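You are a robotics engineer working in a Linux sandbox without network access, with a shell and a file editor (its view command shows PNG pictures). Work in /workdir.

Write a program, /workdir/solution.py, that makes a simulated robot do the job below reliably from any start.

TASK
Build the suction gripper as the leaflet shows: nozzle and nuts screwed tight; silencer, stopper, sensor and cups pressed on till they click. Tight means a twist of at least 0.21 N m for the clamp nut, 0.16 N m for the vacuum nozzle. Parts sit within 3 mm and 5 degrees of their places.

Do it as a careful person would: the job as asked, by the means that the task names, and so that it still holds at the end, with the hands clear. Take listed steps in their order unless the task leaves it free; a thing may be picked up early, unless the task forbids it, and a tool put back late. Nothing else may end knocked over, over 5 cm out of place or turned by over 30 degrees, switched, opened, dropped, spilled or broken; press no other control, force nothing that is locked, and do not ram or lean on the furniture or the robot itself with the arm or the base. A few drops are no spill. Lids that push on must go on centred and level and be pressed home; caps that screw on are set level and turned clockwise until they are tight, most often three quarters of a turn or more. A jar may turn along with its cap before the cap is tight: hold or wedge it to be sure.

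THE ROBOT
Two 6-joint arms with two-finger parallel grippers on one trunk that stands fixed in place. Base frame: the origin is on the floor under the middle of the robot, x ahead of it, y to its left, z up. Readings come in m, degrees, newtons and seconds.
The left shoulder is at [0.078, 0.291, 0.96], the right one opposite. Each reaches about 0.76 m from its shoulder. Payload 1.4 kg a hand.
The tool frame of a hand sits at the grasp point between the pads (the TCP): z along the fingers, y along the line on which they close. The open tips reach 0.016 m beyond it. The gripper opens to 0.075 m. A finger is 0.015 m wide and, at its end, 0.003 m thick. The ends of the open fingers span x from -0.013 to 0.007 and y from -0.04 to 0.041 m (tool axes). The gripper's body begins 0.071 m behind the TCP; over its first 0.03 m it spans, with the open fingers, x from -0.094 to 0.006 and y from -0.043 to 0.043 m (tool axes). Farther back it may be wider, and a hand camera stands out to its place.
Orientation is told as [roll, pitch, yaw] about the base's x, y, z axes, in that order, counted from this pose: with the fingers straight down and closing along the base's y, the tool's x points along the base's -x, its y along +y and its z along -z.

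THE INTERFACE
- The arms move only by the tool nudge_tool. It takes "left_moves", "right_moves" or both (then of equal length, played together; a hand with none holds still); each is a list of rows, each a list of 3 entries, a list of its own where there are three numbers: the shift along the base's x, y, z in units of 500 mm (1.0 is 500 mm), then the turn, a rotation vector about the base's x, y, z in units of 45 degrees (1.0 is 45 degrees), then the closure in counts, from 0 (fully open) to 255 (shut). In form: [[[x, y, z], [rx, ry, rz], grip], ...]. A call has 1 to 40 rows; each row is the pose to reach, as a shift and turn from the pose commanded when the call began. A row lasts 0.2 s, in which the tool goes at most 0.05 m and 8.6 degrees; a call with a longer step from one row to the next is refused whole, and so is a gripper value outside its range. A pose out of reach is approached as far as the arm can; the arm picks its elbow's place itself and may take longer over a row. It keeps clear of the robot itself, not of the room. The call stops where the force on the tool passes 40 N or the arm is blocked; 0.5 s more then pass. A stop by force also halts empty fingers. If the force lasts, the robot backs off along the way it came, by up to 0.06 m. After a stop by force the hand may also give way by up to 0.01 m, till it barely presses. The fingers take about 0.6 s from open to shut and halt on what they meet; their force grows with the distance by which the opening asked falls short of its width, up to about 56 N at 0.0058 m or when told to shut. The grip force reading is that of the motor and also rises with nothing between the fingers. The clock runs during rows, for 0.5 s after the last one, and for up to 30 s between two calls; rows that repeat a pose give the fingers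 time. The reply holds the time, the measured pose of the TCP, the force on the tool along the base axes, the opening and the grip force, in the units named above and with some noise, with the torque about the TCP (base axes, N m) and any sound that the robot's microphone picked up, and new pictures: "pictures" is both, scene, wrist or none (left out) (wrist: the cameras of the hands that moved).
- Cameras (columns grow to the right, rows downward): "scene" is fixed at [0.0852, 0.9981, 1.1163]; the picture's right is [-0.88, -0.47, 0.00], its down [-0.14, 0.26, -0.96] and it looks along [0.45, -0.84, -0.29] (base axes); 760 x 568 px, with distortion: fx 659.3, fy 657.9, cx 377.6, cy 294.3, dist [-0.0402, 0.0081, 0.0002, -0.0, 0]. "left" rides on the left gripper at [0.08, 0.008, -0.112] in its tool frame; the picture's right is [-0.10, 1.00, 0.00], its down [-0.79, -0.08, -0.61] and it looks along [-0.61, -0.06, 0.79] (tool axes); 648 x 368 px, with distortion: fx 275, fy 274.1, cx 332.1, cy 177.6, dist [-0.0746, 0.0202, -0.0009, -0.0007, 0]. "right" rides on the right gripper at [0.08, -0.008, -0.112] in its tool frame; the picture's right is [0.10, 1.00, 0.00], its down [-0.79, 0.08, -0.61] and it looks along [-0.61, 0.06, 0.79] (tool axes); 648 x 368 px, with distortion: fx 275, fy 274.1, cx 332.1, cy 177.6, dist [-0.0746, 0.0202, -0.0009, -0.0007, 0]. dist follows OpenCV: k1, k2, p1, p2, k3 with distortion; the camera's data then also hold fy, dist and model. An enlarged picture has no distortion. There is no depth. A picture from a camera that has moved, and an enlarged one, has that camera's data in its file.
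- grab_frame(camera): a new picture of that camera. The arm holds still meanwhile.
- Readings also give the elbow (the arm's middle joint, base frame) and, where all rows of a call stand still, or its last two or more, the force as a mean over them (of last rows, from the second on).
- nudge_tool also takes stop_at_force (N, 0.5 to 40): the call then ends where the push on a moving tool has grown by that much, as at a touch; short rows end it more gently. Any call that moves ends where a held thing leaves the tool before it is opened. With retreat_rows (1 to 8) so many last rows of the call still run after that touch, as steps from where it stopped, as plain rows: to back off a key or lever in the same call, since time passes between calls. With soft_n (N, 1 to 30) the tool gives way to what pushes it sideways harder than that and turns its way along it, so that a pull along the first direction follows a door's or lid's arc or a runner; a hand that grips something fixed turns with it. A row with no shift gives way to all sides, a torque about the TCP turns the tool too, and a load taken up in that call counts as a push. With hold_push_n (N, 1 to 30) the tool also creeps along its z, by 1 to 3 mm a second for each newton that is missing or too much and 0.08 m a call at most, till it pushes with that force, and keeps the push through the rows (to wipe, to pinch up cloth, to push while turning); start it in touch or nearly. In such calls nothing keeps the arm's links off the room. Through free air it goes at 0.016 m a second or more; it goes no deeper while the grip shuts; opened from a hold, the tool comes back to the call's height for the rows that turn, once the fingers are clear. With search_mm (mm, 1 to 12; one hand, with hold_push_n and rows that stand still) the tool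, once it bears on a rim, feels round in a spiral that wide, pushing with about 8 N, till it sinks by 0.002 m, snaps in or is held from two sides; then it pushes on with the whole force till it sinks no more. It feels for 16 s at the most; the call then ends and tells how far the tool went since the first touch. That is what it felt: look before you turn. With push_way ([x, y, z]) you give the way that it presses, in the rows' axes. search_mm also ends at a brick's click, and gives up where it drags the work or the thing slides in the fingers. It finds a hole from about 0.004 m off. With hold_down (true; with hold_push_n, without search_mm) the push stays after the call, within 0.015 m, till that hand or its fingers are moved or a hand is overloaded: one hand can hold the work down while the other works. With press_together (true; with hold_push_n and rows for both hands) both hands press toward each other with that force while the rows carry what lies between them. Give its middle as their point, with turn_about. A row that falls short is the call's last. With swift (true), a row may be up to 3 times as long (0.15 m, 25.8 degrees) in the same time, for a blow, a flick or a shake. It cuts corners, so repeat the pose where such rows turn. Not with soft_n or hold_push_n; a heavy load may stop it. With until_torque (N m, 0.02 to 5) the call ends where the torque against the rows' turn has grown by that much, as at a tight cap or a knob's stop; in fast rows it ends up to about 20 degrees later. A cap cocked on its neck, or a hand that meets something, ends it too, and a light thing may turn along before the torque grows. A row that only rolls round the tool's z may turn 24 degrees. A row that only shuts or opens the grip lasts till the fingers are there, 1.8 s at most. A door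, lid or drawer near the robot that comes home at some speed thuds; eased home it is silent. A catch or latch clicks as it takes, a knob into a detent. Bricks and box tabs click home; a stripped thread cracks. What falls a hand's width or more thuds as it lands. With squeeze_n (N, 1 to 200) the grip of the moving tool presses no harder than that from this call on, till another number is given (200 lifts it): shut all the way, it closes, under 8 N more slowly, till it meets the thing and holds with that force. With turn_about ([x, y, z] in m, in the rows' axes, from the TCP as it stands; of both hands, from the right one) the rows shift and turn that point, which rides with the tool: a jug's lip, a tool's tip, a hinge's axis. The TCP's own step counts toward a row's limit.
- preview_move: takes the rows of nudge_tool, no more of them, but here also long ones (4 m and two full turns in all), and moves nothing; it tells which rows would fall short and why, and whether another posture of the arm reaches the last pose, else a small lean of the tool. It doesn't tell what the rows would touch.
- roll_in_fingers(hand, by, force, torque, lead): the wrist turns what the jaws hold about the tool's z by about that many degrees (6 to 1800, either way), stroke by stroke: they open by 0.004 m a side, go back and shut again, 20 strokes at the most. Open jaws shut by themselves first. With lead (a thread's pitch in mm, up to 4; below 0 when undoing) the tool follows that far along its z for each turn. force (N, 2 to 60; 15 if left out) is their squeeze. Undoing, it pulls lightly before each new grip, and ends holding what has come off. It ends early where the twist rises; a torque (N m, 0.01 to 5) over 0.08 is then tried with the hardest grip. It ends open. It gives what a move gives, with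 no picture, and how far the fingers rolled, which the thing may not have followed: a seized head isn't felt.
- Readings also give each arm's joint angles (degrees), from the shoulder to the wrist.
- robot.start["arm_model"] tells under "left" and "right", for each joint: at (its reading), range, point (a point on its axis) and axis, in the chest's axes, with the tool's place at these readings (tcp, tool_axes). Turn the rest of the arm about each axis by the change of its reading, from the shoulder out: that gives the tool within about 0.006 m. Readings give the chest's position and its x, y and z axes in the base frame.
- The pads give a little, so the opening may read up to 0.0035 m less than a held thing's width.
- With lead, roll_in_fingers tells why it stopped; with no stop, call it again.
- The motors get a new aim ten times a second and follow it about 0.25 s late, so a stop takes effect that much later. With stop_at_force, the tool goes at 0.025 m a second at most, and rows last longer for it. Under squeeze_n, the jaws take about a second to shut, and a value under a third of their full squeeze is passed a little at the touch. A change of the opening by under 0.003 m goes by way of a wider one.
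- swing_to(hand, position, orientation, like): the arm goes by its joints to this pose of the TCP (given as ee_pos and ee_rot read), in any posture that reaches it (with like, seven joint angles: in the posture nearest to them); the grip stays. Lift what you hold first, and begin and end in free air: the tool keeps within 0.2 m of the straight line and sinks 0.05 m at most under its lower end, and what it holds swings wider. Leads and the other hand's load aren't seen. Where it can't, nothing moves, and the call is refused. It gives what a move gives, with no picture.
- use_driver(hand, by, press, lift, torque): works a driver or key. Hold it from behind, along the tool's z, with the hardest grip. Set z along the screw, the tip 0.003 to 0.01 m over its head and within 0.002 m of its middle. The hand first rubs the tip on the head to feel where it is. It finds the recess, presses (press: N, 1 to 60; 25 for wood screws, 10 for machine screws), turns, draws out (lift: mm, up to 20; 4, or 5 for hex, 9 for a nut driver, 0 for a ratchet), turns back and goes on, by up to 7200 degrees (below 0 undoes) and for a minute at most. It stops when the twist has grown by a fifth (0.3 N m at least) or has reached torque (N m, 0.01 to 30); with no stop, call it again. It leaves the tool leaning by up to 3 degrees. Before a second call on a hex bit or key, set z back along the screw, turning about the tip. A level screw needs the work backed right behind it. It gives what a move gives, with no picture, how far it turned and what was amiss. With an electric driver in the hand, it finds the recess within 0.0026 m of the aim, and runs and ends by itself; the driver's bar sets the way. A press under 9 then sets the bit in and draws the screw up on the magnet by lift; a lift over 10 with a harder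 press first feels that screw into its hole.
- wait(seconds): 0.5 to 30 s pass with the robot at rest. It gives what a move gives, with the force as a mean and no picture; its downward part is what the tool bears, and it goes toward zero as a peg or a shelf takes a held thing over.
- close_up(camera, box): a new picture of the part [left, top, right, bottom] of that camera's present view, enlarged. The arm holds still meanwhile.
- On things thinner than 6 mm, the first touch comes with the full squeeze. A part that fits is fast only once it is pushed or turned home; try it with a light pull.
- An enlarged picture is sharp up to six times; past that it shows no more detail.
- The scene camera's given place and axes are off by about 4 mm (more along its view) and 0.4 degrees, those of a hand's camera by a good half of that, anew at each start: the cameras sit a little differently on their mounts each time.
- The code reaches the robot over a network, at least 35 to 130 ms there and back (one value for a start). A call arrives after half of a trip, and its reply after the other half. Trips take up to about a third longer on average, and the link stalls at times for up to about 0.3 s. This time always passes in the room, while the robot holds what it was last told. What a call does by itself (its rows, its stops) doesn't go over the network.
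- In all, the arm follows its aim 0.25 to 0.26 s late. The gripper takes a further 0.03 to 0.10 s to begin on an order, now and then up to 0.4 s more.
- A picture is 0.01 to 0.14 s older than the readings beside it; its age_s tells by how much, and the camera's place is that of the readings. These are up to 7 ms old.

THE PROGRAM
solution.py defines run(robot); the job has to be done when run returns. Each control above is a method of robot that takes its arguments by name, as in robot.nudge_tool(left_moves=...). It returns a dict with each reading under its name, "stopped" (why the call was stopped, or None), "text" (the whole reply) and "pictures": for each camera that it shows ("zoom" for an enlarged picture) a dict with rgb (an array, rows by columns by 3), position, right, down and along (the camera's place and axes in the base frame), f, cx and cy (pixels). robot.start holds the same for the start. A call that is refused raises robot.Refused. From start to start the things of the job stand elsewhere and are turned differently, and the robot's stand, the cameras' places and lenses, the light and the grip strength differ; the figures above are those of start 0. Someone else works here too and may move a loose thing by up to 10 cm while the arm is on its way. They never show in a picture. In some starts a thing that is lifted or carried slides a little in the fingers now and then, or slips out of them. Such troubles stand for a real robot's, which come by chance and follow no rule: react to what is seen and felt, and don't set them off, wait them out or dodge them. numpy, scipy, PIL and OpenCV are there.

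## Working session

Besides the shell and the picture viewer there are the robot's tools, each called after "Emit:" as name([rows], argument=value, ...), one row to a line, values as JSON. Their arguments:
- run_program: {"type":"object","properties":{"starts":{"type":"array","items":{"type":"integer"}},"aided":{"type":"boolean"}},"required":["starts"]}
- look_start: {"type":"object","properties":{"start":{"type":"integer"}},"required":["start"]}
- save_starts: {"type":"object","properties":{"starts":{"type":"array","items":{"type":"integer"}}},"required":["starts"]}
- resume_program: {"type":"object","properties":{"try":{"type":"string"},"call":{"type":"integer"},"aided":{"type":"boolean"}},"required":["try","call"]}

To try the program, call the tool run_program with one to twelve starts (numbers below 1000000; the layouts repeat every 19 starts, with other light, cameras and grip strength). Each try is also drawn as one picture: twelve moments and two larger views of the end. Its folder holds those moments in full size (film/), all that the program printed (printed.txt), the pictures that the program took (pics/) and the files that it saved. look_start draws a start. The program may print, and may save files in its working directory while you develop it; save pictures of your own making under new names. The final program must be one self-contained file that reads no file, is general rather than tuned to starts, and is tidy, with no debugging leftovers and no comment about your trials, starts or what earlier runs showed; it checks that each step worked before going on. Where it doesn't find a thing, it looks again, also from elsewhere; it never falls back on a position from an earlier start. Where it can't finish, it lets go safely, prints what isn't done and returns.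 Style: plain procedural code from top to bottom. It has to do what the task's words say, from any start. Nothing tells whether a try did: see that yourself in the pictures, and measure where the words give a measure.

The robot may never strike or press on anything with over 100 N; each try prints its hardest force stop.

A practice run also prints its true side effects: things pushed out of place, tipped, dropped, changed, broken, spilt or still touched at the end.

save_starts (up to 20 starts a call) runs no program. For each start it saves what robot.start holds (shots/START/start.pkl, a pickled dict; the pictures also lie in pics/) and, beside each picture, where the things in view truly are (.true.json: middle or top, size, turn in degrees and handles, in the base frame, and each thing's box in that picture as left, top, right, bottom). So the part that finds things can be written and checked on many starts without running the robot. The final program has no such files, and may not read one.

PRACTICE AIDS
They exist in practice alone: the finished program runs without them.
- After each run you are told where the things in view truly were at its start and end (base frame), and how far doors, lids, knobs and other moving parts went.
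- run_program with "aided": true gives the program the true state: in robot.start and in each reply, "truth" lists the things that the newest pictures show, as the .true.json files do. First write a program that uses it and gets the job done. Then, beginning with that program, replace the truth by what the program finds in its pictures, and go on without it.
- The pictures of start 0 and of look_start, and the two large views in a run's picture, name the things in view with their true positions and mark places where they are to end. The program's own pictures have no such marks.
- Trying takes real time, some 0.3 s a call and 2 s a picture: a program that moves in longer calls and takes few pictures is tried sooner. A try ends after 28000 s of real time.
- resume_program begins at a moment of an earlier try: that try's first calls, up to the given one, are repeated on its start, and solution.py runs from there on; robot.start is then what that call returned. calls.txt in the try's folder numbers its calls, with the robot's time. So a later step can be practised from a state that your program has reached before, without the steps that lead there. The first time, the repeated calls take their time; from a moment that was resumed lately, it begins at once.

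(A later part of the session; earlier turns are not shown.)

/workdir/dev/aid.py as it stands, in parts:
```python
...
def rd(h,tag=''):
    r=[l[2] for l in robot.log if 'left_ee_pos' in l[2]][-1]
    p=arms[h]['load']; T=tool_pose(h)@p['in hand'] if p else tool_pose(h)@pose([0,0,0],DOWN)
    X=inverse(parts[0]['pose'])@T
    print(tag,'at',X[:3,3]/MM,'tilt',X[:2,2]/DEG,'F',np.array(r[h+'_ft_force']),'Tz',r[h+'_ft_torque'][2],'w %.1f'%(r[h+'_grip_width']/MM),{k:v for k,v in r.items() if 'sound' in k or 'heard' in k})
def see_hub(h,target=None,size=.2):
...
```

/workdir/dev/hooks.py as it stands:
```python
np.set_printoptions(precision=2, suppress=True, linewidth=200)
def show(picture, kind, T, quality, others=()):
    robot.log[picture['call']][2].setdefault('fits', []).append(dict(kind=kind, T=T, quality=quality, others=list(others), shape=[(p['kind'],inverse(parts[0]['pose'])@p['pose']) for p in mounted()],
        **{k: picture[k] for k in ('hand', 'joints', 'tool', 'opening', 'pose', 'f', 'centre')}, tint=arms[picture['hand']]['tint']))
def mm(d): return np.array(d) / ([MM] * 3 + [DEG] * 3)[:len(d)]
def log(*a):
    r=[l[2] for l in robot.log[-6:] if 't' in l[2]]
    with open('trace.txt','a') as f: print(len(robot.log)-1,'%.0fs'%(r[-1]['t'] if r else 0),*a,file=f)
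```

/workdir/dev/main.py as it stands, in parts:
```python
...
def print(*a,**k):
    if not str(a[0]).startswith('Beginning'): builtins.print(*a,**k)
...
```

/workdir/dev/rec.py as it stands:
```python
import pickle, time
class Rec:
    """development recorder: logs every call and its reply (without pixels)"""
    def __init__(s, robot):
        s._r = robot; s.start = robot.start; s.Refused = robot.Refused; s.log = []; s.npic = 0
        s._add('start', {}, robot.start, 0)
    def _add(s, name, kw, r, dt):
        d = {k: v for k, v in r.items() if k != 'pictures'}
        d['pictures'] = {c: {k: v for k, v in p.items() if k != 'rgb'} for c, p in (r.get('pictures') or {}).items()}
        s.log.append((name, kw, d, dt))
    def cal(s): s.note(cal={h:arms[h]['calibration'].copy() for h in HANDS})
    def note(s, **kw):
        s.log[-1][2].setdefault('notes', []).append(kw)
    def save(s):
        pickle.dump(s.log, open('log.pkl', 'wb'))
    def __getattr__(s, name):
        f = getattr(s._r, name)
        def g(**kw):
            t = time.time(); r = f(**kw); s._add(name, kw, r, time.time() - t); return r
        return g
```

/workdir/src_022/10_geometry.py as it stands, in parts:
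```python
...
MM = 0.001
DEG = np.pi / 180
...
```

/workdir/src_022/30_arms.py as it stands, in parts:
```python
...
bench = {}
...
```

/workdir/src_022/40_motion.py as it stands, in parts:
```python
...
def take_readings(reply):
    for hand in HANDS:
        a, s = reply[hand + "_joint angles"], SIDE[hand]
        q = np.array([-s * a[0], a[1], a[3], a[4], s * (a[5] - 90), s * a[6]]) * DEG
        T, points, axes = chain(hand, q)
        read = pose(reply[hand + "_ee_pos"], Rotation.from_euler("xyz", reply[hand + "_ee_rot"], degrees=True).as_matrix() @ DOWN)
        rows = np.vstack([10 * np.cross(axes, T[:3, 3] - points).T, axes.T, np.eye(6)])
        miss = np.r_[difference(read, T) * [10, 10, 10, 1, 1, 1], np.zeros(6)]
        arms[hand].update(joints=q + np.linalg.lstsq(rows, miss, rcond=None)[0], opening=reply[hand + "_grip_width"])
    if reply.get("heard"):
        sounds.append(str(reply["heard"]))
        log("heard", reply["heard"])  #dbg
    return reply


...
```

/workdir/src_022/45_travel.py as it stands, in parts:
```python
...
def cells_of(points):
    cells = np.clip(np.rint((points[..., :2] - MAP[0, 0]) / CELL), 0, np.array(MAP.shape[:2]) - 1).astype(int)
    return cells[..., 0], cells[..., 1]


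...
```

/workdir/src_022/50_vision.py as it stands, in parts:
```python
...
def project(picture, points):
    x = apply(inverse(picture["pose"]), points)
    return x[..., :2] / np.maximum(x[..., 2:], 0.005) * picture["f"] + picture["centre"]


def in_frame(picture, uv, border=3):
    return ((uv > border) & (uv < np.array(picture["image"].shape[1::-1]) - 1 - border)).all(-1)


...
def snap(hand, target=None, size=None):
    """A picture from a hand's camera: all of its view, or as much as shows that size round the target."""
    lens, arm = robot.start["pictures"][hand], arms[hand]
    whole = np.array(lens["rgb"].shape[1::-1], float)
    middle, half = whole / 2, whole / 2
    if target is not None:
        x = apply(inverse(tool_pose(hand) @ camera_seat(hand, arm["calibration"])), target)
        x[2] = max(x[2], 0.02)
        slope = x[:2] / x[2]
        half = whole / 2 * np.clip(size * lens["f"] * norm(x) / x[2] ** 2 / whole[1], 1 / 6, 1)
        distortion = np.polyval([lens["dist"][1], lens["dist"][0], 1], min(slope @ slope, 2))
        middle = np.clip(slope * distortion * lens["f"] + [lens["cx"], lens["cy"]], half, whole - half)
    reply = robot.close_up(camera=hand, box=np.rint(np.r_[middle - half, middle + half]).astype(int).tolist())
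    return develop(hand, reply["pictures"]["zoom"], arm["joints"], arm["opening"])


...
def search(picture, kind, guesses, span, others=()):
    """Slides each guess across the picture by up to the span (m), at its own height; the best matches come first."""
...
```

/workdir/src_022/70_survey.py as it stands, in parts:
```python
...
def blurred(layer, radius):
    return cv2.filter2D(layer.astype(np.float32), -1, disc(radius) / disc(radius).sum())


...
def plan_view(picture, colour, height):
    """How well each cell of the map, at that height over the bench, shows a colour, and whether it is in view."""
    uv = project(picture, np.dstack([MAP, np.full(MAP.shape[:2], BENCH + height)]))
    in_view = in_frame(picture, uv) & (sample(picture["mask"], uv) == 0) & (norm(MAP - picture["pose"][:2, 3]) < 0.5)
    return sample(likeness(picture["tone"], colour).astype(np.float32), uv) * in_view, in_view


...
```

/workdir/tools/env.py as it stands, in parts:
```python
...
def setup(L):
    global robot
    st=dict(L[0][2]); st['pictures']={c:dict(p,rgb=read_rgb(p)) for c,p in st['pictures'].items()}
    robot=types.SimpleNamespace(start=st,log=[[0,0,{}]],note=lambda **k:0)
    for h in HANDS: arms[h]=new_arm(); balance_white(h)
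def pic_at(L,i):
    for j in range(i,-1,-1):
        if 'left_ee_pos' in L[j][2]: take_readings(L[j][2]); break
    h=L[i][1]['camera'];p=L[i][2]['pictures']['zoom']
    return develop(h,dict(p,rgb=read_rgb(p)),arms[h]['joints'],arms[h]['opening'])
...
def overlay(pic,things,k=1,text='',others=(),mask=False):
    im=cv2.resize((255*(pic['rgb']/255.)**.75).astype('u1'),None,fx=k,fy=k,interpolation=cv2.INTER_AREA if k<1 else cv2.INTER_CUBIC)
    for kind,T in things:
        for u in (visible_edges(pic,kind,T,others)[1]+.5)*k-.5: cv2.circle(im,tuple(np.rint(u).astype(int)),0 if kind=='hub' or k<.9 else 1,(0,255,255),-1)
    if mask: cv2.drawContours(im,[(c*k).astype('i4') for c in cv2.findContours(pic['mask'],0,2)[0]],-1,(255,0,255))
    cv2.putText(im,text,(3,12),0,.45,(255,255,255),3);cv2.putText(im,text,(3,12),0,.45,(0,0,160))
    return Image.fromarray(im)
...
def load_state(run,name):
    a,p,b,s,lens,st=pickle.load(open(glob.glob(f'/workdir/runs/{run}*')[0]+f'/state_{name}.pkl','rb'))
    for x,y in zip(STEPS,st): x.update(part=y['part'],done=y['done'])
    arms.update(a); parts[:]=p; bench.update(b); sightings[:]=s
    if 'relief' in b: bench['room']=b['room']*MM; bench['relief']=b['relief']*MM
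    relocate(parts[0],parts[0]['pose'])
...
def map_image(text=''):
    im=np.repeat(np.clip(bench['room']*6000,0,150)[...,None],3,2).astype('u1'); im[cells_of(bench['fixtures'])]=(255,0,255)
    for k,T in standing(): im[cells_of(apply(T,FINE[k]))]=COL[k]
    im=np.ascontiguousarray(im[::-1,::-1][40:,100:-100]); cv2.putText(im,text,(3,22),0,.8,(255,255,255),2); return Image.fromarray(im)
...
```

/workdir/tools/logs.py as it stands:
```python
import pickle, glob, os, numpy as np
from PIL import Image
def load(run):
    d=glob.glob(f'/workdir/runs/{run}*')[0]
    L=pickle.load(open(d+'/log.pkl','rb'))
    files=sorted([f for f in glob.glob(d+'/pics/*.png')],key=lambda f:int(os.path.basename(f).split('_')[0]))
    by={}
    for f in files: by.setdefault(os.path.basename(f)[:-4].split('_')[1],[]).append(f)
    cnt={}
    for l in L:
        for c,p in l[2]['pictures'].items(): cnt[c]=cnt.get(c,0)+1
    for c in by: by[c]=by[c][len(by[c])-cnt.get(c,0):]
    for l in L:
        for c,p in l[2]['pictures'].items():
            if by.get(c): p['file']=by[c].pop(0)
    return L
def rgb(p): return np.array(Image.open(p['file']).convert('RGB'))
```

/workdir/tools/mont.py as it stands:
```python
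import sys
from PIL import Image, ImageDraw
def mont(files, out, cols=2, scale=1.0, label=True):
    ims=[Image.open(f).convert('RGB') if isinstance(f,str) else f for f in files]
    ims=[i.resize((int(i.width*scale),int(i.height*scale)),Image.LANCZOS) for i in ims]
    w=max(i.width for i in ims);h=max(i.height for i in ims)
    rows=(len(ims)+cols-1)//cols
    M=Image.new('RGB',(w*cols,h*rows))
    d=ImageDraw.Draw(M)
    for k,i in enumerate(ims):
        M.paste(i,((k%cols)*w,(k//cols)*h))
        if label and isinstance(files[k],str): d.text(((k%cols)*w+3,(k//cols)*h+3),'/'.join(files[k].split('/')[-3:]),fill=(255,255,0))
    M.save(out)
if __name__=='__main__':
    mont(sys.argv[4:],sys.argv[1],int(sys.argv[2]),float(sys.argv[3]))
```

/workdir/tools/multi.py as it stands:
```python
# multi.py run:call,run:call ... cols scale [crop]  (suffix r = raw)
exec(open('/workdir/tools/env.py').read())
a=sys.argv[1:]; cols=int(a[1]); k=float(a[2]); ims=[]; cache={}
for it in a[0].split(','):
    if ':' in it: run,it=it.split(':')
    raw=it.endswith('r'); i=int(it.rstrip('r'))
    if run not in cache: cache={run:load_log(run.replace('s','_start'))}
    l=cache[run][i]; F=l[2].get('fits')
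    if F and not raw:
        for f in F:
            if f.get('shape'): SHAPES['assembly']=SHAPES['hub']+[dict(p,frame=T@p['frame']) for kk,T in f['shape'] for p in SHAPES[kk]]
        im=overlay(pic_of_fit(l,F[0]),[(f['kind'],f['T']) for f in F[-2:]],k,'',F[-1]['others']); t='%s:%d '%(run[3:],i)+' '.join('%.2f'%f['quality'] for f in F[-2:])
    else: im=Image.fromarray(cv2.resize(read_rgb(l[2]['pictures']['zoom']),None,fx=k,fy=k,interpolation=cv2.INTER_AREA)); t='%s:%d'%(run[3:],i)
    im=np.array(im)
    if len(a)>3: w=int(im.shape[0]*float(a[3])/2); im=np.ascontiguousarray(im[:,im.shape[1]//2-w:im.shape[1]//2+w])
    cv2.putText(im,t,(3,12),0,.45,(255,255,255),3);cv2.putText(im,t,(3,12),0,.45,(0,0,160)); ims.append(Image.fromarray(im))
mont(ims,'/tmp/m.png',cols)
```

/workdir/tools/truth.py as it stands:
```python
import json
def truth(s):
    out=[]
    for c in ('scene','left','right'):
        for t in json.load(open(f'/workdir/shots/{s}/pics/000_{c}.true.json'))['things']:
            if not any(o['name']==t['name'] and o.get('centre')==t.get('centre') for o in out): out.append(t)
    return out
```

View /tmp/m.png

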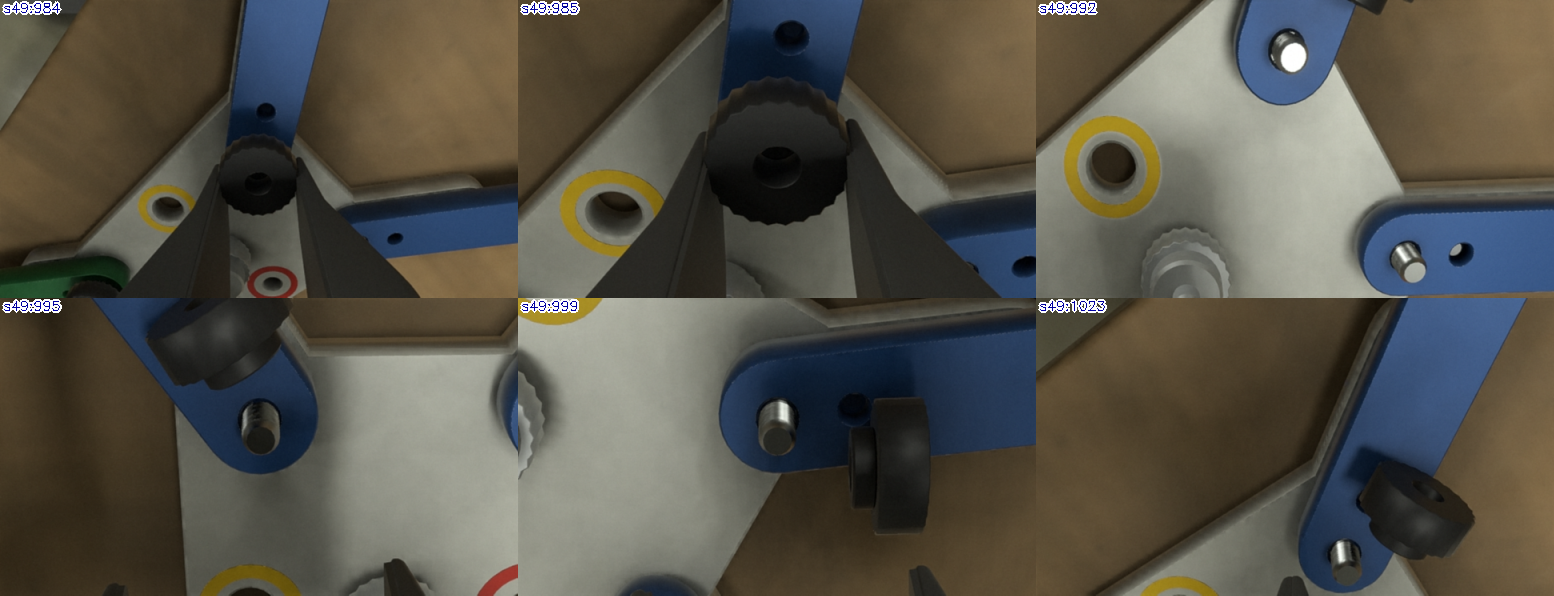

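```bash
cd /workdir && cat > tools/thr.py <<'E'
import sys,glob,re,numpy as np
for run in sorted(glob.glob('/workdir/runs/%s_*'%sys.argv[1])):
    kind=None;ats=[];out=[]
    for l in open(run+'/trace.txt'):
        m=re.search(r'pick (\w+)',l)
        if m: kind=m[1]
        if '  from ' in l: ats=[]
        if '  at [' in l: ats.append(float(re.search(r'\[(.*)\]',l)[1].split()[2]))
        if 'thread' in l:
            v=np.array(re.search(r'\[(.*)\]',l)[1].split(),float)
            out.append('%s %s v%.1f/%.1f'%(kind[:2],'>'.join('%.1f'%a for a in ats[1:]),v[2],np.hypot(*v[:2])))
    print(run[-2:],' | '.join(out))
E
python3 tools/thr.py 022; sed -n 1,75p src/20_models.py
```

```text
38 no 6.8>6.8>7.0>6.7>6.8>6.6 v7.4/0.5 | nu 8.6>8.6>5.6>5.6>5.6>5.6 v5.3/1.2 | nu 5.1>5.1>6.3>6.3>6.3>6.3 v5.6/0.6 | nu 5.3>5.3>6.0>6.0>6.0>6.0 v6.2/0.5 | nu 7.2>7.2>7.8>7.2>7.2>7.2 v7.9/0.5
39 no 6.2>6.2>6.8>6.5>6.2>6.1 v7.1/0.4 | nu 7.0>7.0>6.4>6.4>6.4>6.4 v6.3/0.6 | nu 8.6>8.6>9.3>9.0>6.1>6.1 v6.5/1.8 | nu 8.5>8.5>6.1>6.1>6.1>6.1 v6.0/0.7 | nu 8.9>8.9>6.2>6.2>6.2>6.2 v5.6/1.1
40 no 6.0>6.0>6.6>6.2>6.2>6.2 v7.1/0.5 | nu 6.1>6.1>6.4>6.4>6.4>6.4 v5.7/0.8 | nu 8.8>8.8>6.3>6.3>6.3>6.3 v6.0/0.7 | nu 8.8>8.8>6.5>6.5>6.5>6.5 v6.1/0.7 | nu 6.2>6.2>7.0>7.0>7.0>7.0 v6.7/0.5
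41 no 6.6>6.6>7.3>6.8>6.7>6.5 v7.4/0.5 | nu 5.7>5.7>6.1>6.1>6.1>6.1 v5.5/1.3 | nu 8.8>8.8>5.6>5.6>5.6>5.6 v5.7/1.0 | nu 9.4>9.4>9.9>7.9>5.1>5.1 v5.5/1.3 | nu 8.7>8.7>5.8>5.8>5.8>5.8 v6.2/0.7
43 no 6.9>6.9>7.1>6.8>6.8>6.6 v7.3/0.5 | nu 8.6>8.6>5.5>5.5>5.5>5.5 v5.5/1.4 | nu 6.5>6.5>6.6>6.6>6.6>6.6 v6.3/0.3 | nu 7.1>7.1>5.4>5.4>5.4>5.4 v5.6/0.7 | nu 7.6>7.6>6.7>6.7>6.7>6.7 v6.8/0.5
44 no 6.4>6.4>7.2>6.6>6.4>6.3 v7.4/0.6 | nu 7.1>7.1>7.4>7.4>7.4>7.4 v6.4/0.3 | nu 8.7>8.7>6.3>6.3>6.3>6.3 v6.1/0.7 | nu 6.4>6.4>6.5>6.5>6.5>6.5 v6.4/0.5 | nu 6.5>6.5>7.1>7.1>7.1>7.1 v7.0/0.5
45 no 6.0>6.0>6.7>6.2>6.2>6.2 v7.1/0.3 | nu 5.0>5.0>5.9>5.9>5.9>5.9 v5.7/1.1 | nu 8.5>8.5>5.7>5.7>5.7>5.7 v5.8/0.9 | nu 8.8>8.8>9.4>8.7>4.3>4.3 v5.3/1.1 | nu 6.3>6.3>7.2>7.2>7.2>7.2 v7.1/0.3
49 no 5.2>5.2>6.0>6.0>6.0>6.0 v6.2/0.4 | nu 6.5>6.5>7.1>7.1>7.1>7.1 v6.7/0.4 | nu 6.4>6.4>7.2>7.2>7.2>7.2 v6.9/0.3 | nu 8.4>8.4>8.5>8.4>8.4>8.2 v9.4/1.2
50 
53 no 5.7>5.7>6.8>6.3>6.2>5.8 v7.1/0.6 | nu 6.6>6.6>7.0>7.0>7.0>7.0 v6.4/0.7 | nu 5.2>5.2>5.5>5.5>5.5>5.5 v4.8/1.6 | nu 8.5>8.5>5.8>5.8>5.8>5.8 v5.8/0.7 | nu 7.3>7.3>5.9>5.9>5.9>5.9 v6.6/1.2
54 no 6.5>6.5>6.0>6.0>6.0>6.0 v6.2/0.4 | nu 5.9>5.9>6.1>6.1>6.1>6.1 v6.1/0.6 | nu 6.3>6.3>6.5>6.5>6.5>6.5 v5.9/0.7 | nu 9.2>9.2>6.3>6.3>6.3>6.3 v6.3/1.2 | nu 9.1>9.1>6.3>6.3>6.3>6.3 v6.7/1.3
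56 no 5.3>5.3>5.7>5.7>5.7>5.7 v6.7/0.2 | nu 8.0>8.0>5.8>5.8>5.8>5.8 v5.8/0.8 | nu 4.8>4.8>5.3>5.3>5.3>5.3 v5.6/1.2 | nu 8.0>8.0>5.6>5.6>5.6>5.6 v5.9/0.8 | nu 8.8>8.8>9.2>9.1>9.1>4.4 v4.8/3.6 | nu 9.5>9.1>5.7>5.7>5.7>5.7 v5.5/2.5 | nu 9.9>8.0>5.9>5.9>5.9>5.9 v5.9/2.0 | nu 5.7>5.7>6.3>6.3>6.3>6.3 v6.2/1.7


# ---------------------------------------------------------------- the parts' shapes (mm)

def solid(colour, profile, at=(0, 0), half=(0, 0), yaw=0.0, creases=()):
    """A profile of (radius, height) swept round a point, line or rectangle; creases are its rings that show as lines."""
    profile = np.array(profile, float) * MM
    hx, hy = np.array(half) * MM
    corners = np.array([[hx, hy], [-hx, hy], [-hx, -hy], [hx, -hy], [hx, hy]])
    steps = int(np.clip(profile[:, 0].max() / MM * 1.3, 4, 18))
    core, out = [], []
    for k in range(4):
        for a in (k + (np.arange(steps) + 0.5) / steps) * np.pi / 2:
            core.append(corners[k])
            out.append([np.cos(a), np.sin(a)])
        n = int(norm(corners[k + 1] - corners[k]) / (2 * MM))
        for s in (np.arange(n) + 0.5) / max(n, 1):
            core.append(corners[k] + s * (corners[k + 1] - corners[k]))
            out.append([np.cos((k + 1) * np.pi / 2), np.sin((k + 1) * np.pi / 2)])
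    pad = ((0, 0), (0, 1))
    return dict(colour=colour, profile=profile, half=np.array([hx, hy]), creases=creases,
                frame=flat_pose(at[0] * MM, at[1] * MM, 0, yaw), core=np.pad(core, pad), out=np.pad(out, pad))


def ring(colour, radius, height, at=(0, 0)):
    """A circle on a flat face: a hole's mouth or the edge of a painted mark."""
    return solid(colour, [(radius, height)], at, creases=(0,))


PLATE, ARM_THICK, PIN_STEP = 12.0, 14.0, 17.0
RING_Y = 37.0
STUDS = [(-58, 34, 145), (-58, -34, -145), (58, 34, 35), (58, -34, -35)]
POST = {"long": 94.5, "short": 64.5}


def hub_shape():
    shape = [solid("white", [(0.1, 0), (0.1, PLATE)], half=(67.45, 53.45)),
             solid("steel", [(5, PLATE), (5, 21.5), (3.7, 22.8)]),
             ring("red", 14.5, PLATE, (0, RING_Y)), ring("white", 10.4, PLATE, (0, RING_Y)),
             ring("yellow", 14.5, PLATE, (0, -RING_Y)), ring("white", 10.4, PLATE, (0, -RING_Y))]
    for (x, y, yaw), leg in zip(STUDS, (52, 52, 36, 36)):
        way = np.array([np.cos(yaw * DEG), np.sin(yaw * DEG)])
        shape += [solid("white", [(14.55, 0), (14.55, PLATE)], (x, y) + way * leg / 2, (leg / 2, 0), yaw * DEG),
                  solid("steel", [(4, PLATE), (4, 36.8), (2.7, 38.1)], (x, y)),
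                  solid("steel", [(3, PLATE), (3, 18.9), (1.7, 20.2)], (x, y) + way * PIN_STEP)]
    return shape


def arm_shape(colour, post):
    return [solid(colour, [(12.75, 0), (12.75, ARM_THICK)], (post / 2, 0), (post / 2, 0)),
            ring("any", 4.7, ARM_THICK), ring("any", 3.6, ARM_THICK, (PIN_STEP, 0)),
            solid("brass", [(7.4, ARM_THICK), (7.4, 29), (6.4, 30), (4, 30), (4, 38.8), (2.7, 40.1)], (post, 0))]


SHAPES = {
    "hub": hub_shape(),
    "assembly": hub_shape(),
    "long": arm_shape("blue", POST["long"]),
    "short": arm_shape("green", POST["short"]),
    "nut": [solid("black", [(8, 0), (8, 5), (13.7, 5), (13.7, 14.9)], creases=(3,)), ring("any", 4.55, 14.9)],
    "nozzle": [solid("steel", [(11, 0), (11, 5), (13.6, 5), (13.6, 16.8), (10.9, 16.8), (10.9, 24.6), (9.8, 25.8), (4, 25.8),
                               (4, 32.8), (3, 33.8)], creases=(3, 5, 6, 9))],
    "silencer": [solid("brass", [(9.4, 0), (9.4, 8.5), (9, 9), (8, 22.9), (6.5, 25.1)], creases=(4,))],
    "stopper": [solid("red", [(4, 0), (5, 1), (5, 10), (9, 10), (9, 22.6), (7.5, 24.1)], creases=(5,))],
    "sensor": [solid("steel", [(6, 0), (7, 1), (7, 10), (9.45, 10), (9.45, 46)]),
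               solid("yellow", [(9, 46), (9, 57), (8, 58)], creases=(0, 2))],
    "cup": [solid("orange", [(9, 0), (9, 11), (16, 13.5), (16, 15.4), (11, 19), (20, 25), (20, 26)], creases=(6,))],
}


def inside(part, points, margin):
    """Which points (in the solid's own frame) lie more than the margin deep in it."""
    r, z = part["profile"].T
    gap = np.abs(points[..., :2]) - part["half"]
    away = norm(np.maximum(gap, 0)) + np.minimum(gap.max(-1), 0)
```

```bash
cd /workdir && cat > /tmp/a.py <<'E'
exec(open('/workdir/tools/env.py').read())
L=load_log('022_start50'); setup(L); load_state('022_start50','survey')
ov=[i for i,l in enumerate(L[:132]) if l[2].get('overview')]
pics=[pic_at(L,i) for i in ov]; ims=[]
P=np.array([0.348,-0.136,0.757])
for i,p in zip(ov,pics):
    uv=project(p,P)
    if in_frame(p,uv):
        x,y=uv.astype(int); print(i,p['hand'],x,y,p['mask'][y,x],p['tone'][y,x], plan_view(p,'white',.016)[0][cells_of(P[None])])
        if len(ims)<3: ims.append(overlay(p,[],0.8,str(i)))
print(blurred(bench['bare'],.04)[cells_of(P[None])])
ims.append(map_image().resize((420,294)))
mont(ims,'/tmp/m.png',2)
E
python3 /tmp/a.py
```

```text
46 right 303 116 0 [ 0.14  0.21 -0.87] [0.17]
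48 right 501 224 0 [ 0.04  0.06 -0.62] [0.74]
50 right 595 48 0 [ 0.07  0.07 -0.83] [0.27]
59 left 229 223 0 [ 0.17  0.28 -0.27] [0.15]
61 left 124 300 0 [ 0.17  0.28 -0.33] [0.]
69 left 96 93 0 [ 0.18  0.29 -0.18] [0.]
[1.]
```

View /tmp/m.png

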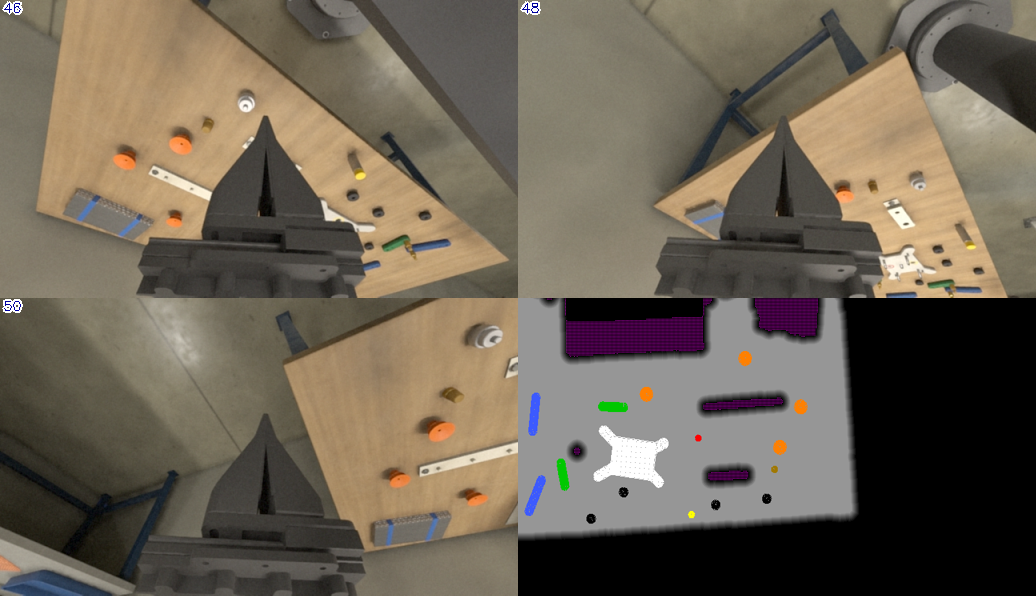

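```bash
cd /workdir && grep "try nut" runs/022_start50/trace.txt | head; for k in nut nozzle cup silencer stopper sensor long short; do echo -n "$k: "; grep -h "try $k " runs/022_start{38,39,40,41,43,44,45,49,53,54,56}/trace.txt | sed 's/.*\] //' | awk '{printf "%s%s\n",$1,($2?"t":"")}' | sort -r | sed 's/^0//' | tr '\n' ' '; echo; done
```

```text
101 251s   try nut [0.38 0.32 0.75] 0.89 
103 255s   try nut [0.38 0.22 0.75] 0.89 
105 259s   try nut [0.3  0.42 0.75] 0.89 
107 264s   try nut [0.49 0.47 0.75] 0.47 tilt 84
110 272s   try nut [ 0.8  -0.26  0.75] 0.43 tilt 94
112 276s   try nut [ 0.82 -0.1   0.75] 0.38 
114 281s   try nut [ 0.35 -0.13  0.75] 0.54 
116 287s   try nut [ 0.8  -0.21  0.75] 0.31 
118 290s   try nut [ 0.81 -0.14  0.75] 0.44 tilt 90
122 302s   try nut [0.79 0.07 0.75] 0.23 
nut: .91 .91 .91 .91 .90 .90 .90 .90 .90 .89 .89 .89 .89 .89 .89 .89 .89 .88 .88 .88 .88 .88 .88 .88 .88 .88 .88 .87 .87 .87 .87 .87 .87 .87 .87 .87 .86 .86 .86 .85 .85 .85 .85 .85 .85 .85 .69t .36t .21t .20t .20t .19t 
nozzle: .92 .91 .91 .87 .87 .86 .86 .85 .84 .82 .82 
cup: .95 .95 .95 .95 .95 .95 .95 .95 .95 .95 .95 .95 .95 .95 .95 .95 .94 .94 .94 .94 .94 .94 .92 .92 .91 .91 .90t .90 .89 .89 .89 .89 .89 .88 .88 .88 .88 .87 .86 .86 .85 .85 .84 .83 
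silencer: .94 .92 .90 .88 .86 .85 .77 .77 .76 .75 .73 .71 .03 
stopper: .95 .92 .89 .86 .86 .85 .83 .82 .80 .77 .74 
sensor: .73 .71 .67 .67 .66t .66 .64 .64 .63 .62 .59 .56 .55 .21t .12t .04t .01 
long: .90 .85 .83 .81 .79 .79 .79 .77 .77 .76 .74 .72 .72 .71 .71 .71 .71 .71 .69 .68 .66 .66 .66 .65 
short: .87 .86 .83 .83 .82 .81 .81 .80 .80 .80 .77 .76 .75 .75 .74 .74 .74 .74 .72 .70 .70 .70 .66 
```

```bash
cd /workdir && grep -H "try sensor" runs/022_*/trace.txt | grep -v "0\.[67][0-9] $" | cut -c10-90; python3 tools/multi.py 022s50:107r,114r 3 0.6 2>&1 | tail -2
```

```text
start39/trace.txt:90 212s   try sensor [ 0.29 -0.22  0.79] 0.59 
start39/trace.txt:92 216s   try sensor [ 0.27 -0.17  0.75] 0.12 tilt 176
start49/trace.txt:90 209s   try sensor [ 0.5  -0.11  0.75] 0.66 tilt 90
start56/trace.txt:93 216s   try sensor [0.28 0.13 0.79] 0.56 
start56/trace.txt:95 220s   try sensor [0.28 0.18 0.75] 0.21 tilt 90
start56/trace.txt:97 224s   try sensor [0.26 0.06 0.75] 0.04 tilt 92
start56/trace.txt:99 227s   try sensor [0.29 0.12 0.75] 0.55 
start56/trace.txt:101 231s   try sensor [0.27 0.23 0.79] 0.01 
```

View /tmp/m.png

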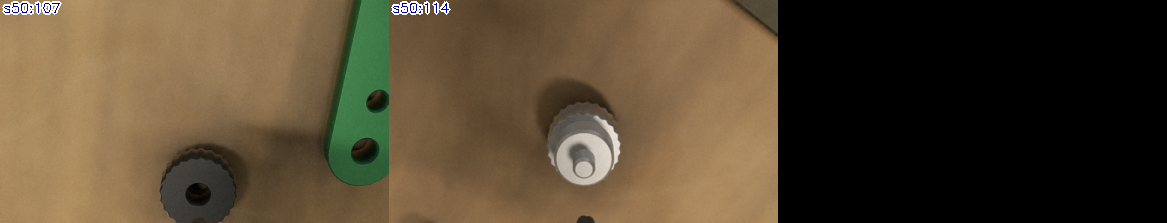

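```bash
cd /workdir && t(){ awk -v a=$2 -v b=$3 '$1>=a && $1<=b' runs/022_start$1/trace.txt | tr -s ' ' | cut -c1-${4:-110}; }; t 43 446 492 260| head -32; echo; t 45 486 520 230| head -24
```

```text
446 916s seen long 0.90 [ 2.81 -1.41 1.03 0.19 0.04 -0.36]
446 916s TROUBLE the long lies differently than planned
447 919s adrift left [-0.03 -2.39 3.25 -1.34 -0.01 0.02] [ 3.12 72.24 29.84 41.13 -1.01 -2.19]
448 921s stand [ 0.4 -0.01] -96 cost 0.3 []
449 922s == checkpoint 3
449 922s bring long to [0.48 0.38] yaw -100 tilt 0 cost 15.2
449 922s pick long [0.73 0.4 0.74] {'hand': 'left', 'lean': 40, 'rank': 2} 6.9
454 930s seen long 0.89 [-0.52 -0.33 -1.66 0.12 0.08 0.12]
456 933s seen long 0.91 [5.75 0.26 1.57 0.22 0.04 0.03]
464 946s width 0.0 [-0.16 0.06 1.86 -0.12 -0.49 0.08]
465 950s TROUBLE the left arm was stopped: stopped in row 17 (left hand): the force on the tool passed its limit at 54 N (the readings are from after the stop); the commanded pose is now the measured one
476 970s patches long [0.51 0.49 0.46 0.45 0.44]
478 974s try long [0.72 0.35 0.75] 0.90 
478 974s stand [ 0.4 -0.01] -96 cost 0.3 []
479 980s == checkpoint 3
479 980s bring long to [0.48 0.38] yaw -100 tilt 0 cost 15.3
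479 980s pick long [0.73 0.4 0.74] {'hand': 'left', 'lean': 44, 'rank': 2} 7.0
482 985s seen long 0.90 [ 7.45 -1.13 3.07 0.16 0.04 0.11]
482 985s TROUBLE the long lies differently than planned
482 985s stand [ 0.4 -0.01] -96 cost 0.3 []
483 988s == checkpoint 3
483 988s bring long to [0.48 0.38] yaw -100 tilt 0 cost 15.4
483 988s pick long [0.73 0.4 0.74] {'hand': 'left', 'lean': 44, 'rank': 2} 7.0
486 993s seen long 0.91 [4.04 0.22 6.33 0.22 0. 0.13]
488 996s seen long 0.87 [-6.8 -1.23 -2.89 0.16 0.11 -0.29]

491 987s seen assembly 0.87 [ 0.16 0.41 -0.39 0.07 -0.01 0.02]
492 987s inspect long 0.45 [ 0.13 -0.07 0.06 0.02 -0. 1.03]
493 991s == checkpoint 3
493 991s bring long to [0.42 0.54] yaw 40 tilt 0 cost 11.0
493 991s pick long [0.69 0.35 0.74] {'hand': 'left', 'lean': 40, 'rank': 0} 4.7
496 997s seen long 0.86 [-0.96 0.02 -0.6 0.04 0.02 0.06]
498 1000s seen long 0.80 [ 2.41 -1.06 0.01 0.03 -0. -0.01]
506 1014s TROUBLE the left arm was stopped: stopped in row 4 (left hand): the force on the tool passed its limit at 40 N (the readings are from after the stop); the commanded pose is now the measured one
508 1019s stand [0.44 0.19] 87 cost 0.0 []
509 1020s == checkpoint 3
509 1020s bring long to [0.42 0.54] yaw 40 tilt 0 cost 11.0
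509 1020s pick long [0.69 0.35 0.74] {'hand': 'left', 'lean': 40, 'rank': 0} 4.7
514 1027s seen long 0.88 [-1.26 -0.54 0.46 0.02 -0.02 -0.14]
516 1030s seen long 0.81 [ 0.8 -0.55 -0.63 0.05 0.07 -0.01]
```

```bash
cd /workdir && cat > tools/calls.py <<'E'
# calls.py run first last
exec(open('/workdir/tools/env.py').read())
L=load_log(sys.argv[1].replace('s','_start'))
np.set_printoptions(precision=1,suppress=True,linewidth=200)
for i in range(int(sys.argv[2]),int(sys.argv[3])+1):
    n,a,r=L[i]
    if 'cmd' in r:
        h=r['h']; print(i,len(a[h+'_moves']),'q',r['q']/DEG,'c-q',(r['cmd']-r['q'])/DEG,'p',r['T'][:3,3]/MM,'F',np.array(r[h+'_ft_force']),'w%.0f'%(r[h+'_grip_width']/MM),'STOP' if r['stopped'] else '')
    elif n!='close_up': print(i,n)
E
python3 tools/calls.py 022s43 455 467 | tr -s ' '; echo; python3 tools/calls.py 022s45 499 507 | tr -s ' '; python3 tools/multi.py 022s43:454,456,478 3 0.7
```

```text
Traceback (most recent call last):
  File "/workdir/tools/calls.py", line 6, in <module>
    n,a,r=L[i]
    ^^^^^
ValueError: too many values to unpack (expected 3)
Traceback (most recent call last):
  File "/workdir/tools/calls.py", line 6, in <module>
    n,a,r=L[i]
    ^^^^^
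ValueError: too many values to unpack (expected 3)
```

View /tmp/m.png

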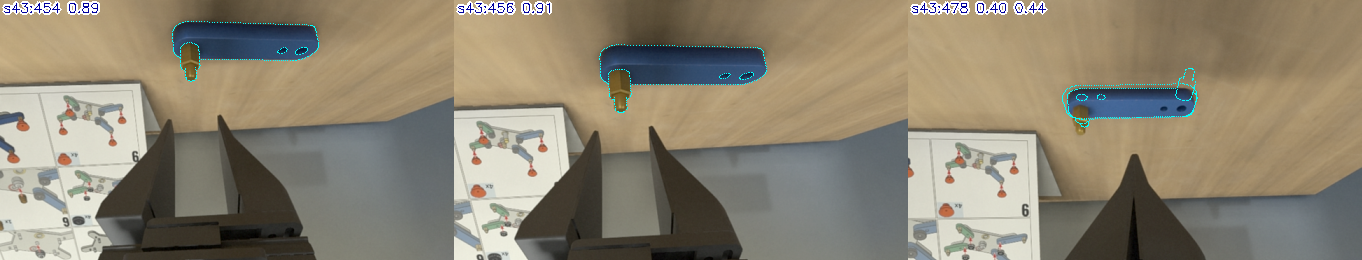

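```bash
cd /workdir && sed -i 's/n,a,r=L\[i\]/n,a,r=L[i][:3]/' tools/calls.py; python3 tools/calls.py 022s43 453 467 | tr -s ' '; echo; python3 tools/calls.py 022s45 497 507 | tr -s ' '; cat src/30_arms.py | sed -n 1,116p
```

```text
453 nudge_tool
455 nudge_tool
457 nudge_tool
458 nudge_tool
459 nudge_tool
460 nudge_tool
461 nudge_tool
462 nudge_tool
463 nudge_tool
464 nudge_tool
465 nudge_tool
466 nudge_tool
467 nudge_tool

497 nudge_tool
499 nudge_tool
500 nudge_tool
501 nudge_tool
502 nudge_tool
503 nudge_tool
504 nudge_tool
505 nudge_tool
506 nudge_tool
507 nudge_tool


# ---------------------------------------------------------------- the arms' geometry
# Joints, in radians: base, shoulder, elbow, wrist pitch, wrist tilt, roll.

DOWN = np.diag([-1.0, 1.0, -1.0])
BASE = {hand: np.array([0.06, 0.3 * SIDE[hand], 0.0]) for hand in HANDS}
JOINT_POINTS = np.array([[0, 0, 0.96], [0.02, 0, 0.96], [0.02, 0, 1.224], [0.265, 0, 1.284], [0.265, 0, 1.21], [0.265, 0, 1.175]])
JOINT_AXES = np.array([[0, 0, 1.0], [0, 1, 0], [0, 1, 0], [0, 1, 0], [1, 0, 0], [0, 0, 1]])
JOINT_ZERO = np.array([0, 0, 90, 90, 0, 0]) * DEG
TCP_AT_ZERO = np.array([0.221, 0, 1.0437])
PAD = np.array([0, 0, 9 * MM])
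LOWEST = np.array([-100, -40, 24, -80, -70, -113]) * DEG
HIGHEST = np.array([100, 112, 165, 80, 70, 113]) * DEG
STIFFNESS = np.array([80, 80, 80, 10, 10, 10.0])
LAG = np.array([0.35, 0.3, 0.3, 0.55, 0.6, 0.58]) * DEG
LAG_PER_BURDEN = np.array([[0, 0.09, 0.06, 0.33, 0, 0], [0, 0.12, 0.115, 0.37, 0, 0]]) * DEG

# Calibration: joint offsets, flex of three joints under gravity, the camera's seat, and its depth scale.
CALIBRATION_SPREAD = np.r_[np.array([1, 2, 2, 3, 3, 4, 0.12, 0.15, 0.7]) * DEG, [4 * MM] * 3, [0.4 * DEG] * 3, 0.006]

robot = None
arms = {}
parts = []
bench = {}
sightings = []
sounds = []


def new_arm():
    return dict(command=None, joints=None, opening=0.075, grip=0, load=None, adrift=True, parked=False,
                calibration=np.zeros(len(CALIBRATION_SPREAD)), tint=np.zeros(3), friction=np.ones((2, 6)))


def chain(hand, q):
    """The tool's pose and each joint's point and axis."""
    R, t, points, axes = np.eye(3), BASE[hand], [], []
    for point, axis, angle in zip(JOINT_POINTS, JOINT_AXES, q - JOINT_ZERO):
        points.append(R @ point + t)
        axes.append(R @ axis)
        step = turn(axis * angle)
        t, R = t + R @ (point - step @ point), R @ step
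    return pose(R @ TCP_AT_ZERO + t, R @ DOWN), np.array(points), np.array(axes)


def burden(q):
    """The torque (N m) that gravity puts on each joint."""
    wrist = 0.1 + 1.5 * np.sin(q[..., 1] + q[..., 2] + q[..., 3])
    elbow = wrist + 5.1 * np.sin(q[..., 1] + q[..., 2] - 13.8 * DEG)
    none = 0 * wrist
    return np.stack([none, elbow + 8.4 * np.sin(q[..., 1]), elbow, wrist, none, none], -1)


def bend(q, calibration):
    """How far the links truly stand from what the motors read."""
    flex = np.r_[0, calibration[6:9] + np.array([0.06, 0.03, 0.5]) * DEG, 0, 0]
    return calibration[:6] + (burden(q) - [0, 9, 5, 0.4, 0, 0]) * flex


def tool_pose(hand, q=None):
    q = arms[hand]["joints"] if q is None else q
    return chain(hand, q + bend(q, arms[hand]["calibration"]))[0]


def jacobian(hand, q, point):
    _, points, axes = chain(hand, q + bend(q, arms[hand]["calibration"]))
    return np.vstack([np.cross(axes, point - points).T, axes.T])


def camera_seat(hand, calibration):
    s = SIDE[hand]
    axes = np.array([[-0.0978 * s, 0.9952, 0], [-0.7872, -0.0774 * s, -0.6118], [-0.6089, -0.0598 * s, 0.791]]).T
    return nudged(pose([0.08, 0.008 * s, -0.112], Rotation.from_matrix(axes).as_matrix()), calibration[9:15])


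def solve(hand, T):
    """Motor angles for one or many true tool poses, and how far they stay within the joints' range."""
    wrist = T[..., :3, 3] - 0.044 * T[..., :3, 0] - 0.1663 * T[..., :3, 2] - BASE[hand]
    base = np.arctan2(wrist[..., 1], wrist[..., 0])
    R = T[..., :3, :3] @ DOWN
    c, s = np.cos(base)[..., None], np.sin(base)[..., None]
    ahead, aside = c * R[..., 0, :] + s * R[..., 1, :], c * R[..., 1, :] - s * R[..., 0, :]
    pitch = np.arctan2(ahead[..., 2], R[..., 2, 2])
    out = norm(wrist[..., :2]) + 0.074 * np.sin(pitch) - 0.02
    rise = wrist[..., 2] + 0.074 * np.cos(pitch) - 0.96
    upper, fore = 0.264, np.hypot(0.245, 0.06)
    fold = np.arccos(np.clip((out ** 2 + rise ** 2 - upper ** 2 - fore ** 2) / (2 * upper * fore), -1, 1))
    shoulder = np.arctan2(out, rise) - np.arctan2(fore * np.sin(fold), upper + fore * np.cos(fold))
    elbow = fold + np.arctan2(0.06, 0.245)
    true = np.stack([base, shoulder, elbow, pitch - shoulder - elbow + np.pi, -np.arcsin(np.clip(aside[..., 2], -1, 1)),
                     np.arctan2(aside[..., 0], aside[..., 1])], -1)
    q = true
    for _ in range(3):
        q = true - bend(q, arms[hand]["calibration"])
    return q, np.minimum(q - LOWEST, HIGHEST - q).min(-1)


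def bearing(hand, point):
    return np.arctan2(point[..., 1] - BASE[hand][1], point[..., 0] - BASE[hand][0])


def stretch(hand, point):
    return norm(point[..., :2] - BASE[hand][:2])


def nearer_hand(point):
    return "left" if point[1] > 0 else "right"


def hand_axes(yaw, lean):
    """Fingers down and closing level, heading along yaw, with the tips swung forward by lean."""
    return turn(UP * yaw) @ turn([0, -lean, 0]) @ DOWN


def finger_point(x, thick, z, side, opening):
    return np.array([x * MM, side * (opening / 2 + thick * MM), z * MM])
```

```bash
cd /workdir && grep -n "def note" -A3 dev/rec.py; sed -i 's/n,a,r=L\[i\]\[:3\]/n,a,r=L[i][:3]; r={**r,**{k:v for x in L[i][3:] if isinstance(x,dict) for k,v in x.items()},**r.get("note",{})}/' tools/calls.py; python3 tools/calls.py 022s43 453 467 | tr -s ' '; echo; python3 tools/calls.py 022s45 497 507 | tr -s ' '; cat src/45_travel.py
```

```text
12:    def note(s, **kw):
13-        s.log[-1][2].setdefault('notes', []).append(kw)
14-    def save(s):
15-        pickle.dump(s.log, open('log.pkl', 'wb'))
453 nudge_tool
455 nudge_tool
457 nudge_tool
458 nudge_tool
459 nudge_tool
460 nudge_tool
461 nudge_tool
462 nudge_tool
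463 nudge_tool
464 nudge_tool
465 nudge_tool
466 nudge_tool
467 nudge_tool

497 nudge_tool
499 nudge_tool
500 nudge_tool
501 nudge_tool
502 nudge_tool
503 nudge_tool
504 nudge_tool
505 nudge_tool
506 nudge_tool
507 nudge_tool


# ---------------------------------------------------------------- keeping clear

SAFE = BENCH + 0.09
CELL = 0.002
MAP = lattice(0.1 + CELL * np.arange(450), -0.85 + CELL * np.arange(850)).reshape(450, 850, 2)


def cells_of(points):
    cells = np.clip(np.rint((points[..., :2] - MAP[0, 0]) / CELL), 0, np.array(MAP.shape[:2]) - 1).astype(int)
    return cells[..., 0], cells[..., 1]


def room_at(points):
    """How far points on the bench are from its edge and from what is fixed on it."""
    return bench["room"][cells_of(points)]


def altitude(points):
    """The least height of each set of points, counted lower where something tall stands under them."""
    return (points[..., 2] - bench["relief"][cells_of(points)]).min(-1)


def box_edges(x, y, z, step):
    axes = [np.linspace(a, b, int(abs(b - a) / step) + 2) for a, b in (x, y, z)]
    points = np.stack(np.meshgrid(*axes), -1).reshape(-1, 3)
    return points[((points == points.min(0)) | (points == points.max(0))).any(1)] * MM


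def finger_cloud(opening):
    points = []
    for z in (15.5, 12, 8, 3, -3, -10, -18, -27, -38, -50, -62):
        far = np.interp(-z, [-15.5, -2, 9, 28, 62], [-3, -14, -23, -37, -60])
        thick = np.interp(-z, [-15.5, 13, 50, 62], [2.7, 7.3, 23.4, 29])
        points += [finger_point(x, t, z, side, opening) for x in np.linspace(far, 7.3, 4) for t in (0, thick) for side in (-1, 1)]
    return np.array(points)


BODY = np.vstack([box_edges((-94, 6), (-52, 52), (-68, -100), 22), box_edges((-80, -8), (-36, 36), (-125, -200), 30),
                  box_edges((0, 60), (-8, 8), (-116, -126), 20)])
CAMERA = {hand: apply(camera_seat(hand, np.zeros(16)), box_edges((-12.5, 12.5), (-12.5, 12.5), (-21.5, 1), 9)) for hand in HANDS}


def hand_cloud(hand, opening, load=None):
    """Points on a hand, and on what it holds: (kind, pose in the tool's frame)."""
    held = [apply(load[1], COARSE[load[0]])] if load else []
    return np.vstack([finger_cloud(opening), BODY, CAMERA[hand], *held])


def present_cloud(hand):
    part = arms[hand]["load"]
    return hand_cloud(hand, arms[hand]["opening"], part and (part["kind"], part["in hand"]))


def standing(*left_out):
    """Kind and pose of all parts that rest somewhere."""
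    return [(part["kind"], part["pose"]) for part in parts
            if part["state"] not in ("held", "lost") and not any(part is other for other in left_out)]


def obstacles(*left_out):
    return cKDTree(np.vstack([bench["fixtures"]] + [apply(T, FINE[kind]) for kind, T in standing(*left_out)]))


def clearance(poses, cloud, tree, enough=0.02):
    """For each pose, how near a cloud of points comes to the obstacles."""
    points = apply_each(poses, cloud)
    near = points[..., 2] < tree.maxes[2] + enough
    distance = np.full(near.shape, enough)
    distance[near] = np.minimum(tree.query(points[near], distance_upper_bound=enough)[0], enough)
    return distance.min(1)


def raised(hand, q, rise):
    """Motor angles that put the tool higher, leaning it no more than the joints require."""
    if rise <= 0:
        return q
    T = shifted(tool_pose(hand, q), UP * rise)
    across = np.cross(unit((T[:3, 3] - BASE[hand]) * [1, 1, 0]), UP)
    leans = np.arange(-30, 61, 2) * DEG
    options, room = solve(hand, np.array([nudged(T, np.r_[0, 0, 0, across * lean]) for lean in leans]))
    return np.clip(options[np.argmin(np.abs(leans) - 30 * np.minimum(room, 0))], LOWEST, HIGHEST)


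def above(hand, T, rise):
    return tool_pose(hand, raised(hand, solve(hand, T)[0], rise))


def travel(hand, goal, safe=SAFE, speed=1.0):
    """Goes up to a safe height, across, and down to the goal."""
    arm, cloud = arms[hand], present_cloud(hand)

    def depth(q):
        return safe - altitude(apply(tool_pose(hand, q), cloud))

    def climb(q):
        return [raised(hand, q, depth(q) * share) for share in np.linspace(0, 1, 6)]

    if arm["adrift"] and depth(arm["joints"]) > -0.04:
        follow(hand, climb(arm["joints"]) + [raised(hand, arm["joints"], depth(arm["joints"]) + 0.05)], 0.5, free=False)
    if arm["adrift"]:
        anchor(hand, np.clip(arm["joints"], LOWEST, HIGHEST))
    up, down = climb(arm["joints"]), climb(np.clip(solve(hand, goal)[0], LOWEST, HIGHEST))[::-1]
    follow(hand, up + [raised(hand, q, depth(q)) for q in np.linspace(up[-1], down[0], 12)] + down, speed)


def park(hand):
    """Folds an arm away to its own side."""
    if not arms[hand]["parked"]:
        travel(hand, tool_pose(hand, np.array([35 * SIDE[hand], 8, 105, 60, 0, 0]) * DEG))
        arms[hand]["parked"] = True


def viewpoint(hand, target, distance=0.22, lean=0, roll=0, safe=SAFE):
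    """The tool pose nearest to these wishes (degrees) from which the hand's camera sees the target beyond the fingertips."""
    seat = camera_seat(hand, arms[hand]["calibration"])
    heading = bearing(hand, target)
    choices = np.array([(d, a, b) for d in distance + np.arange(0, 0.3, 0.02) for a in lean + np.arange(-30, 51, 5) for b in (roll, roll / 2)])
    poses = np.array([pose(target, hand_axes(heading, a * DEG) @ turn(UP * b * DEG)) @ pose(-apply(seat, [0, -0.3 * d, 0.95 * d])) for d, a, b in choices])
    points = apply_each(poses, present_cloud(hand))
    room = np.minimum(solve(hand, poses)[1] - 3 * DEG, 10 * np.minimum(altitude(points) - safe, own_clearance(points)))
    cost = np.abs(choices - [distance, lean, roll]) @ [300, 1, 0.5] + 1e3 * (room < 0) * (1 - room)
    return poses[cost.argmin()]


def own_clearance(points):
    """How far each set of points stays from the robot's platform."""
    return np.maximum(points[..., 0] - 0.16, points[..., 2] - 0.93).min(-1)
```

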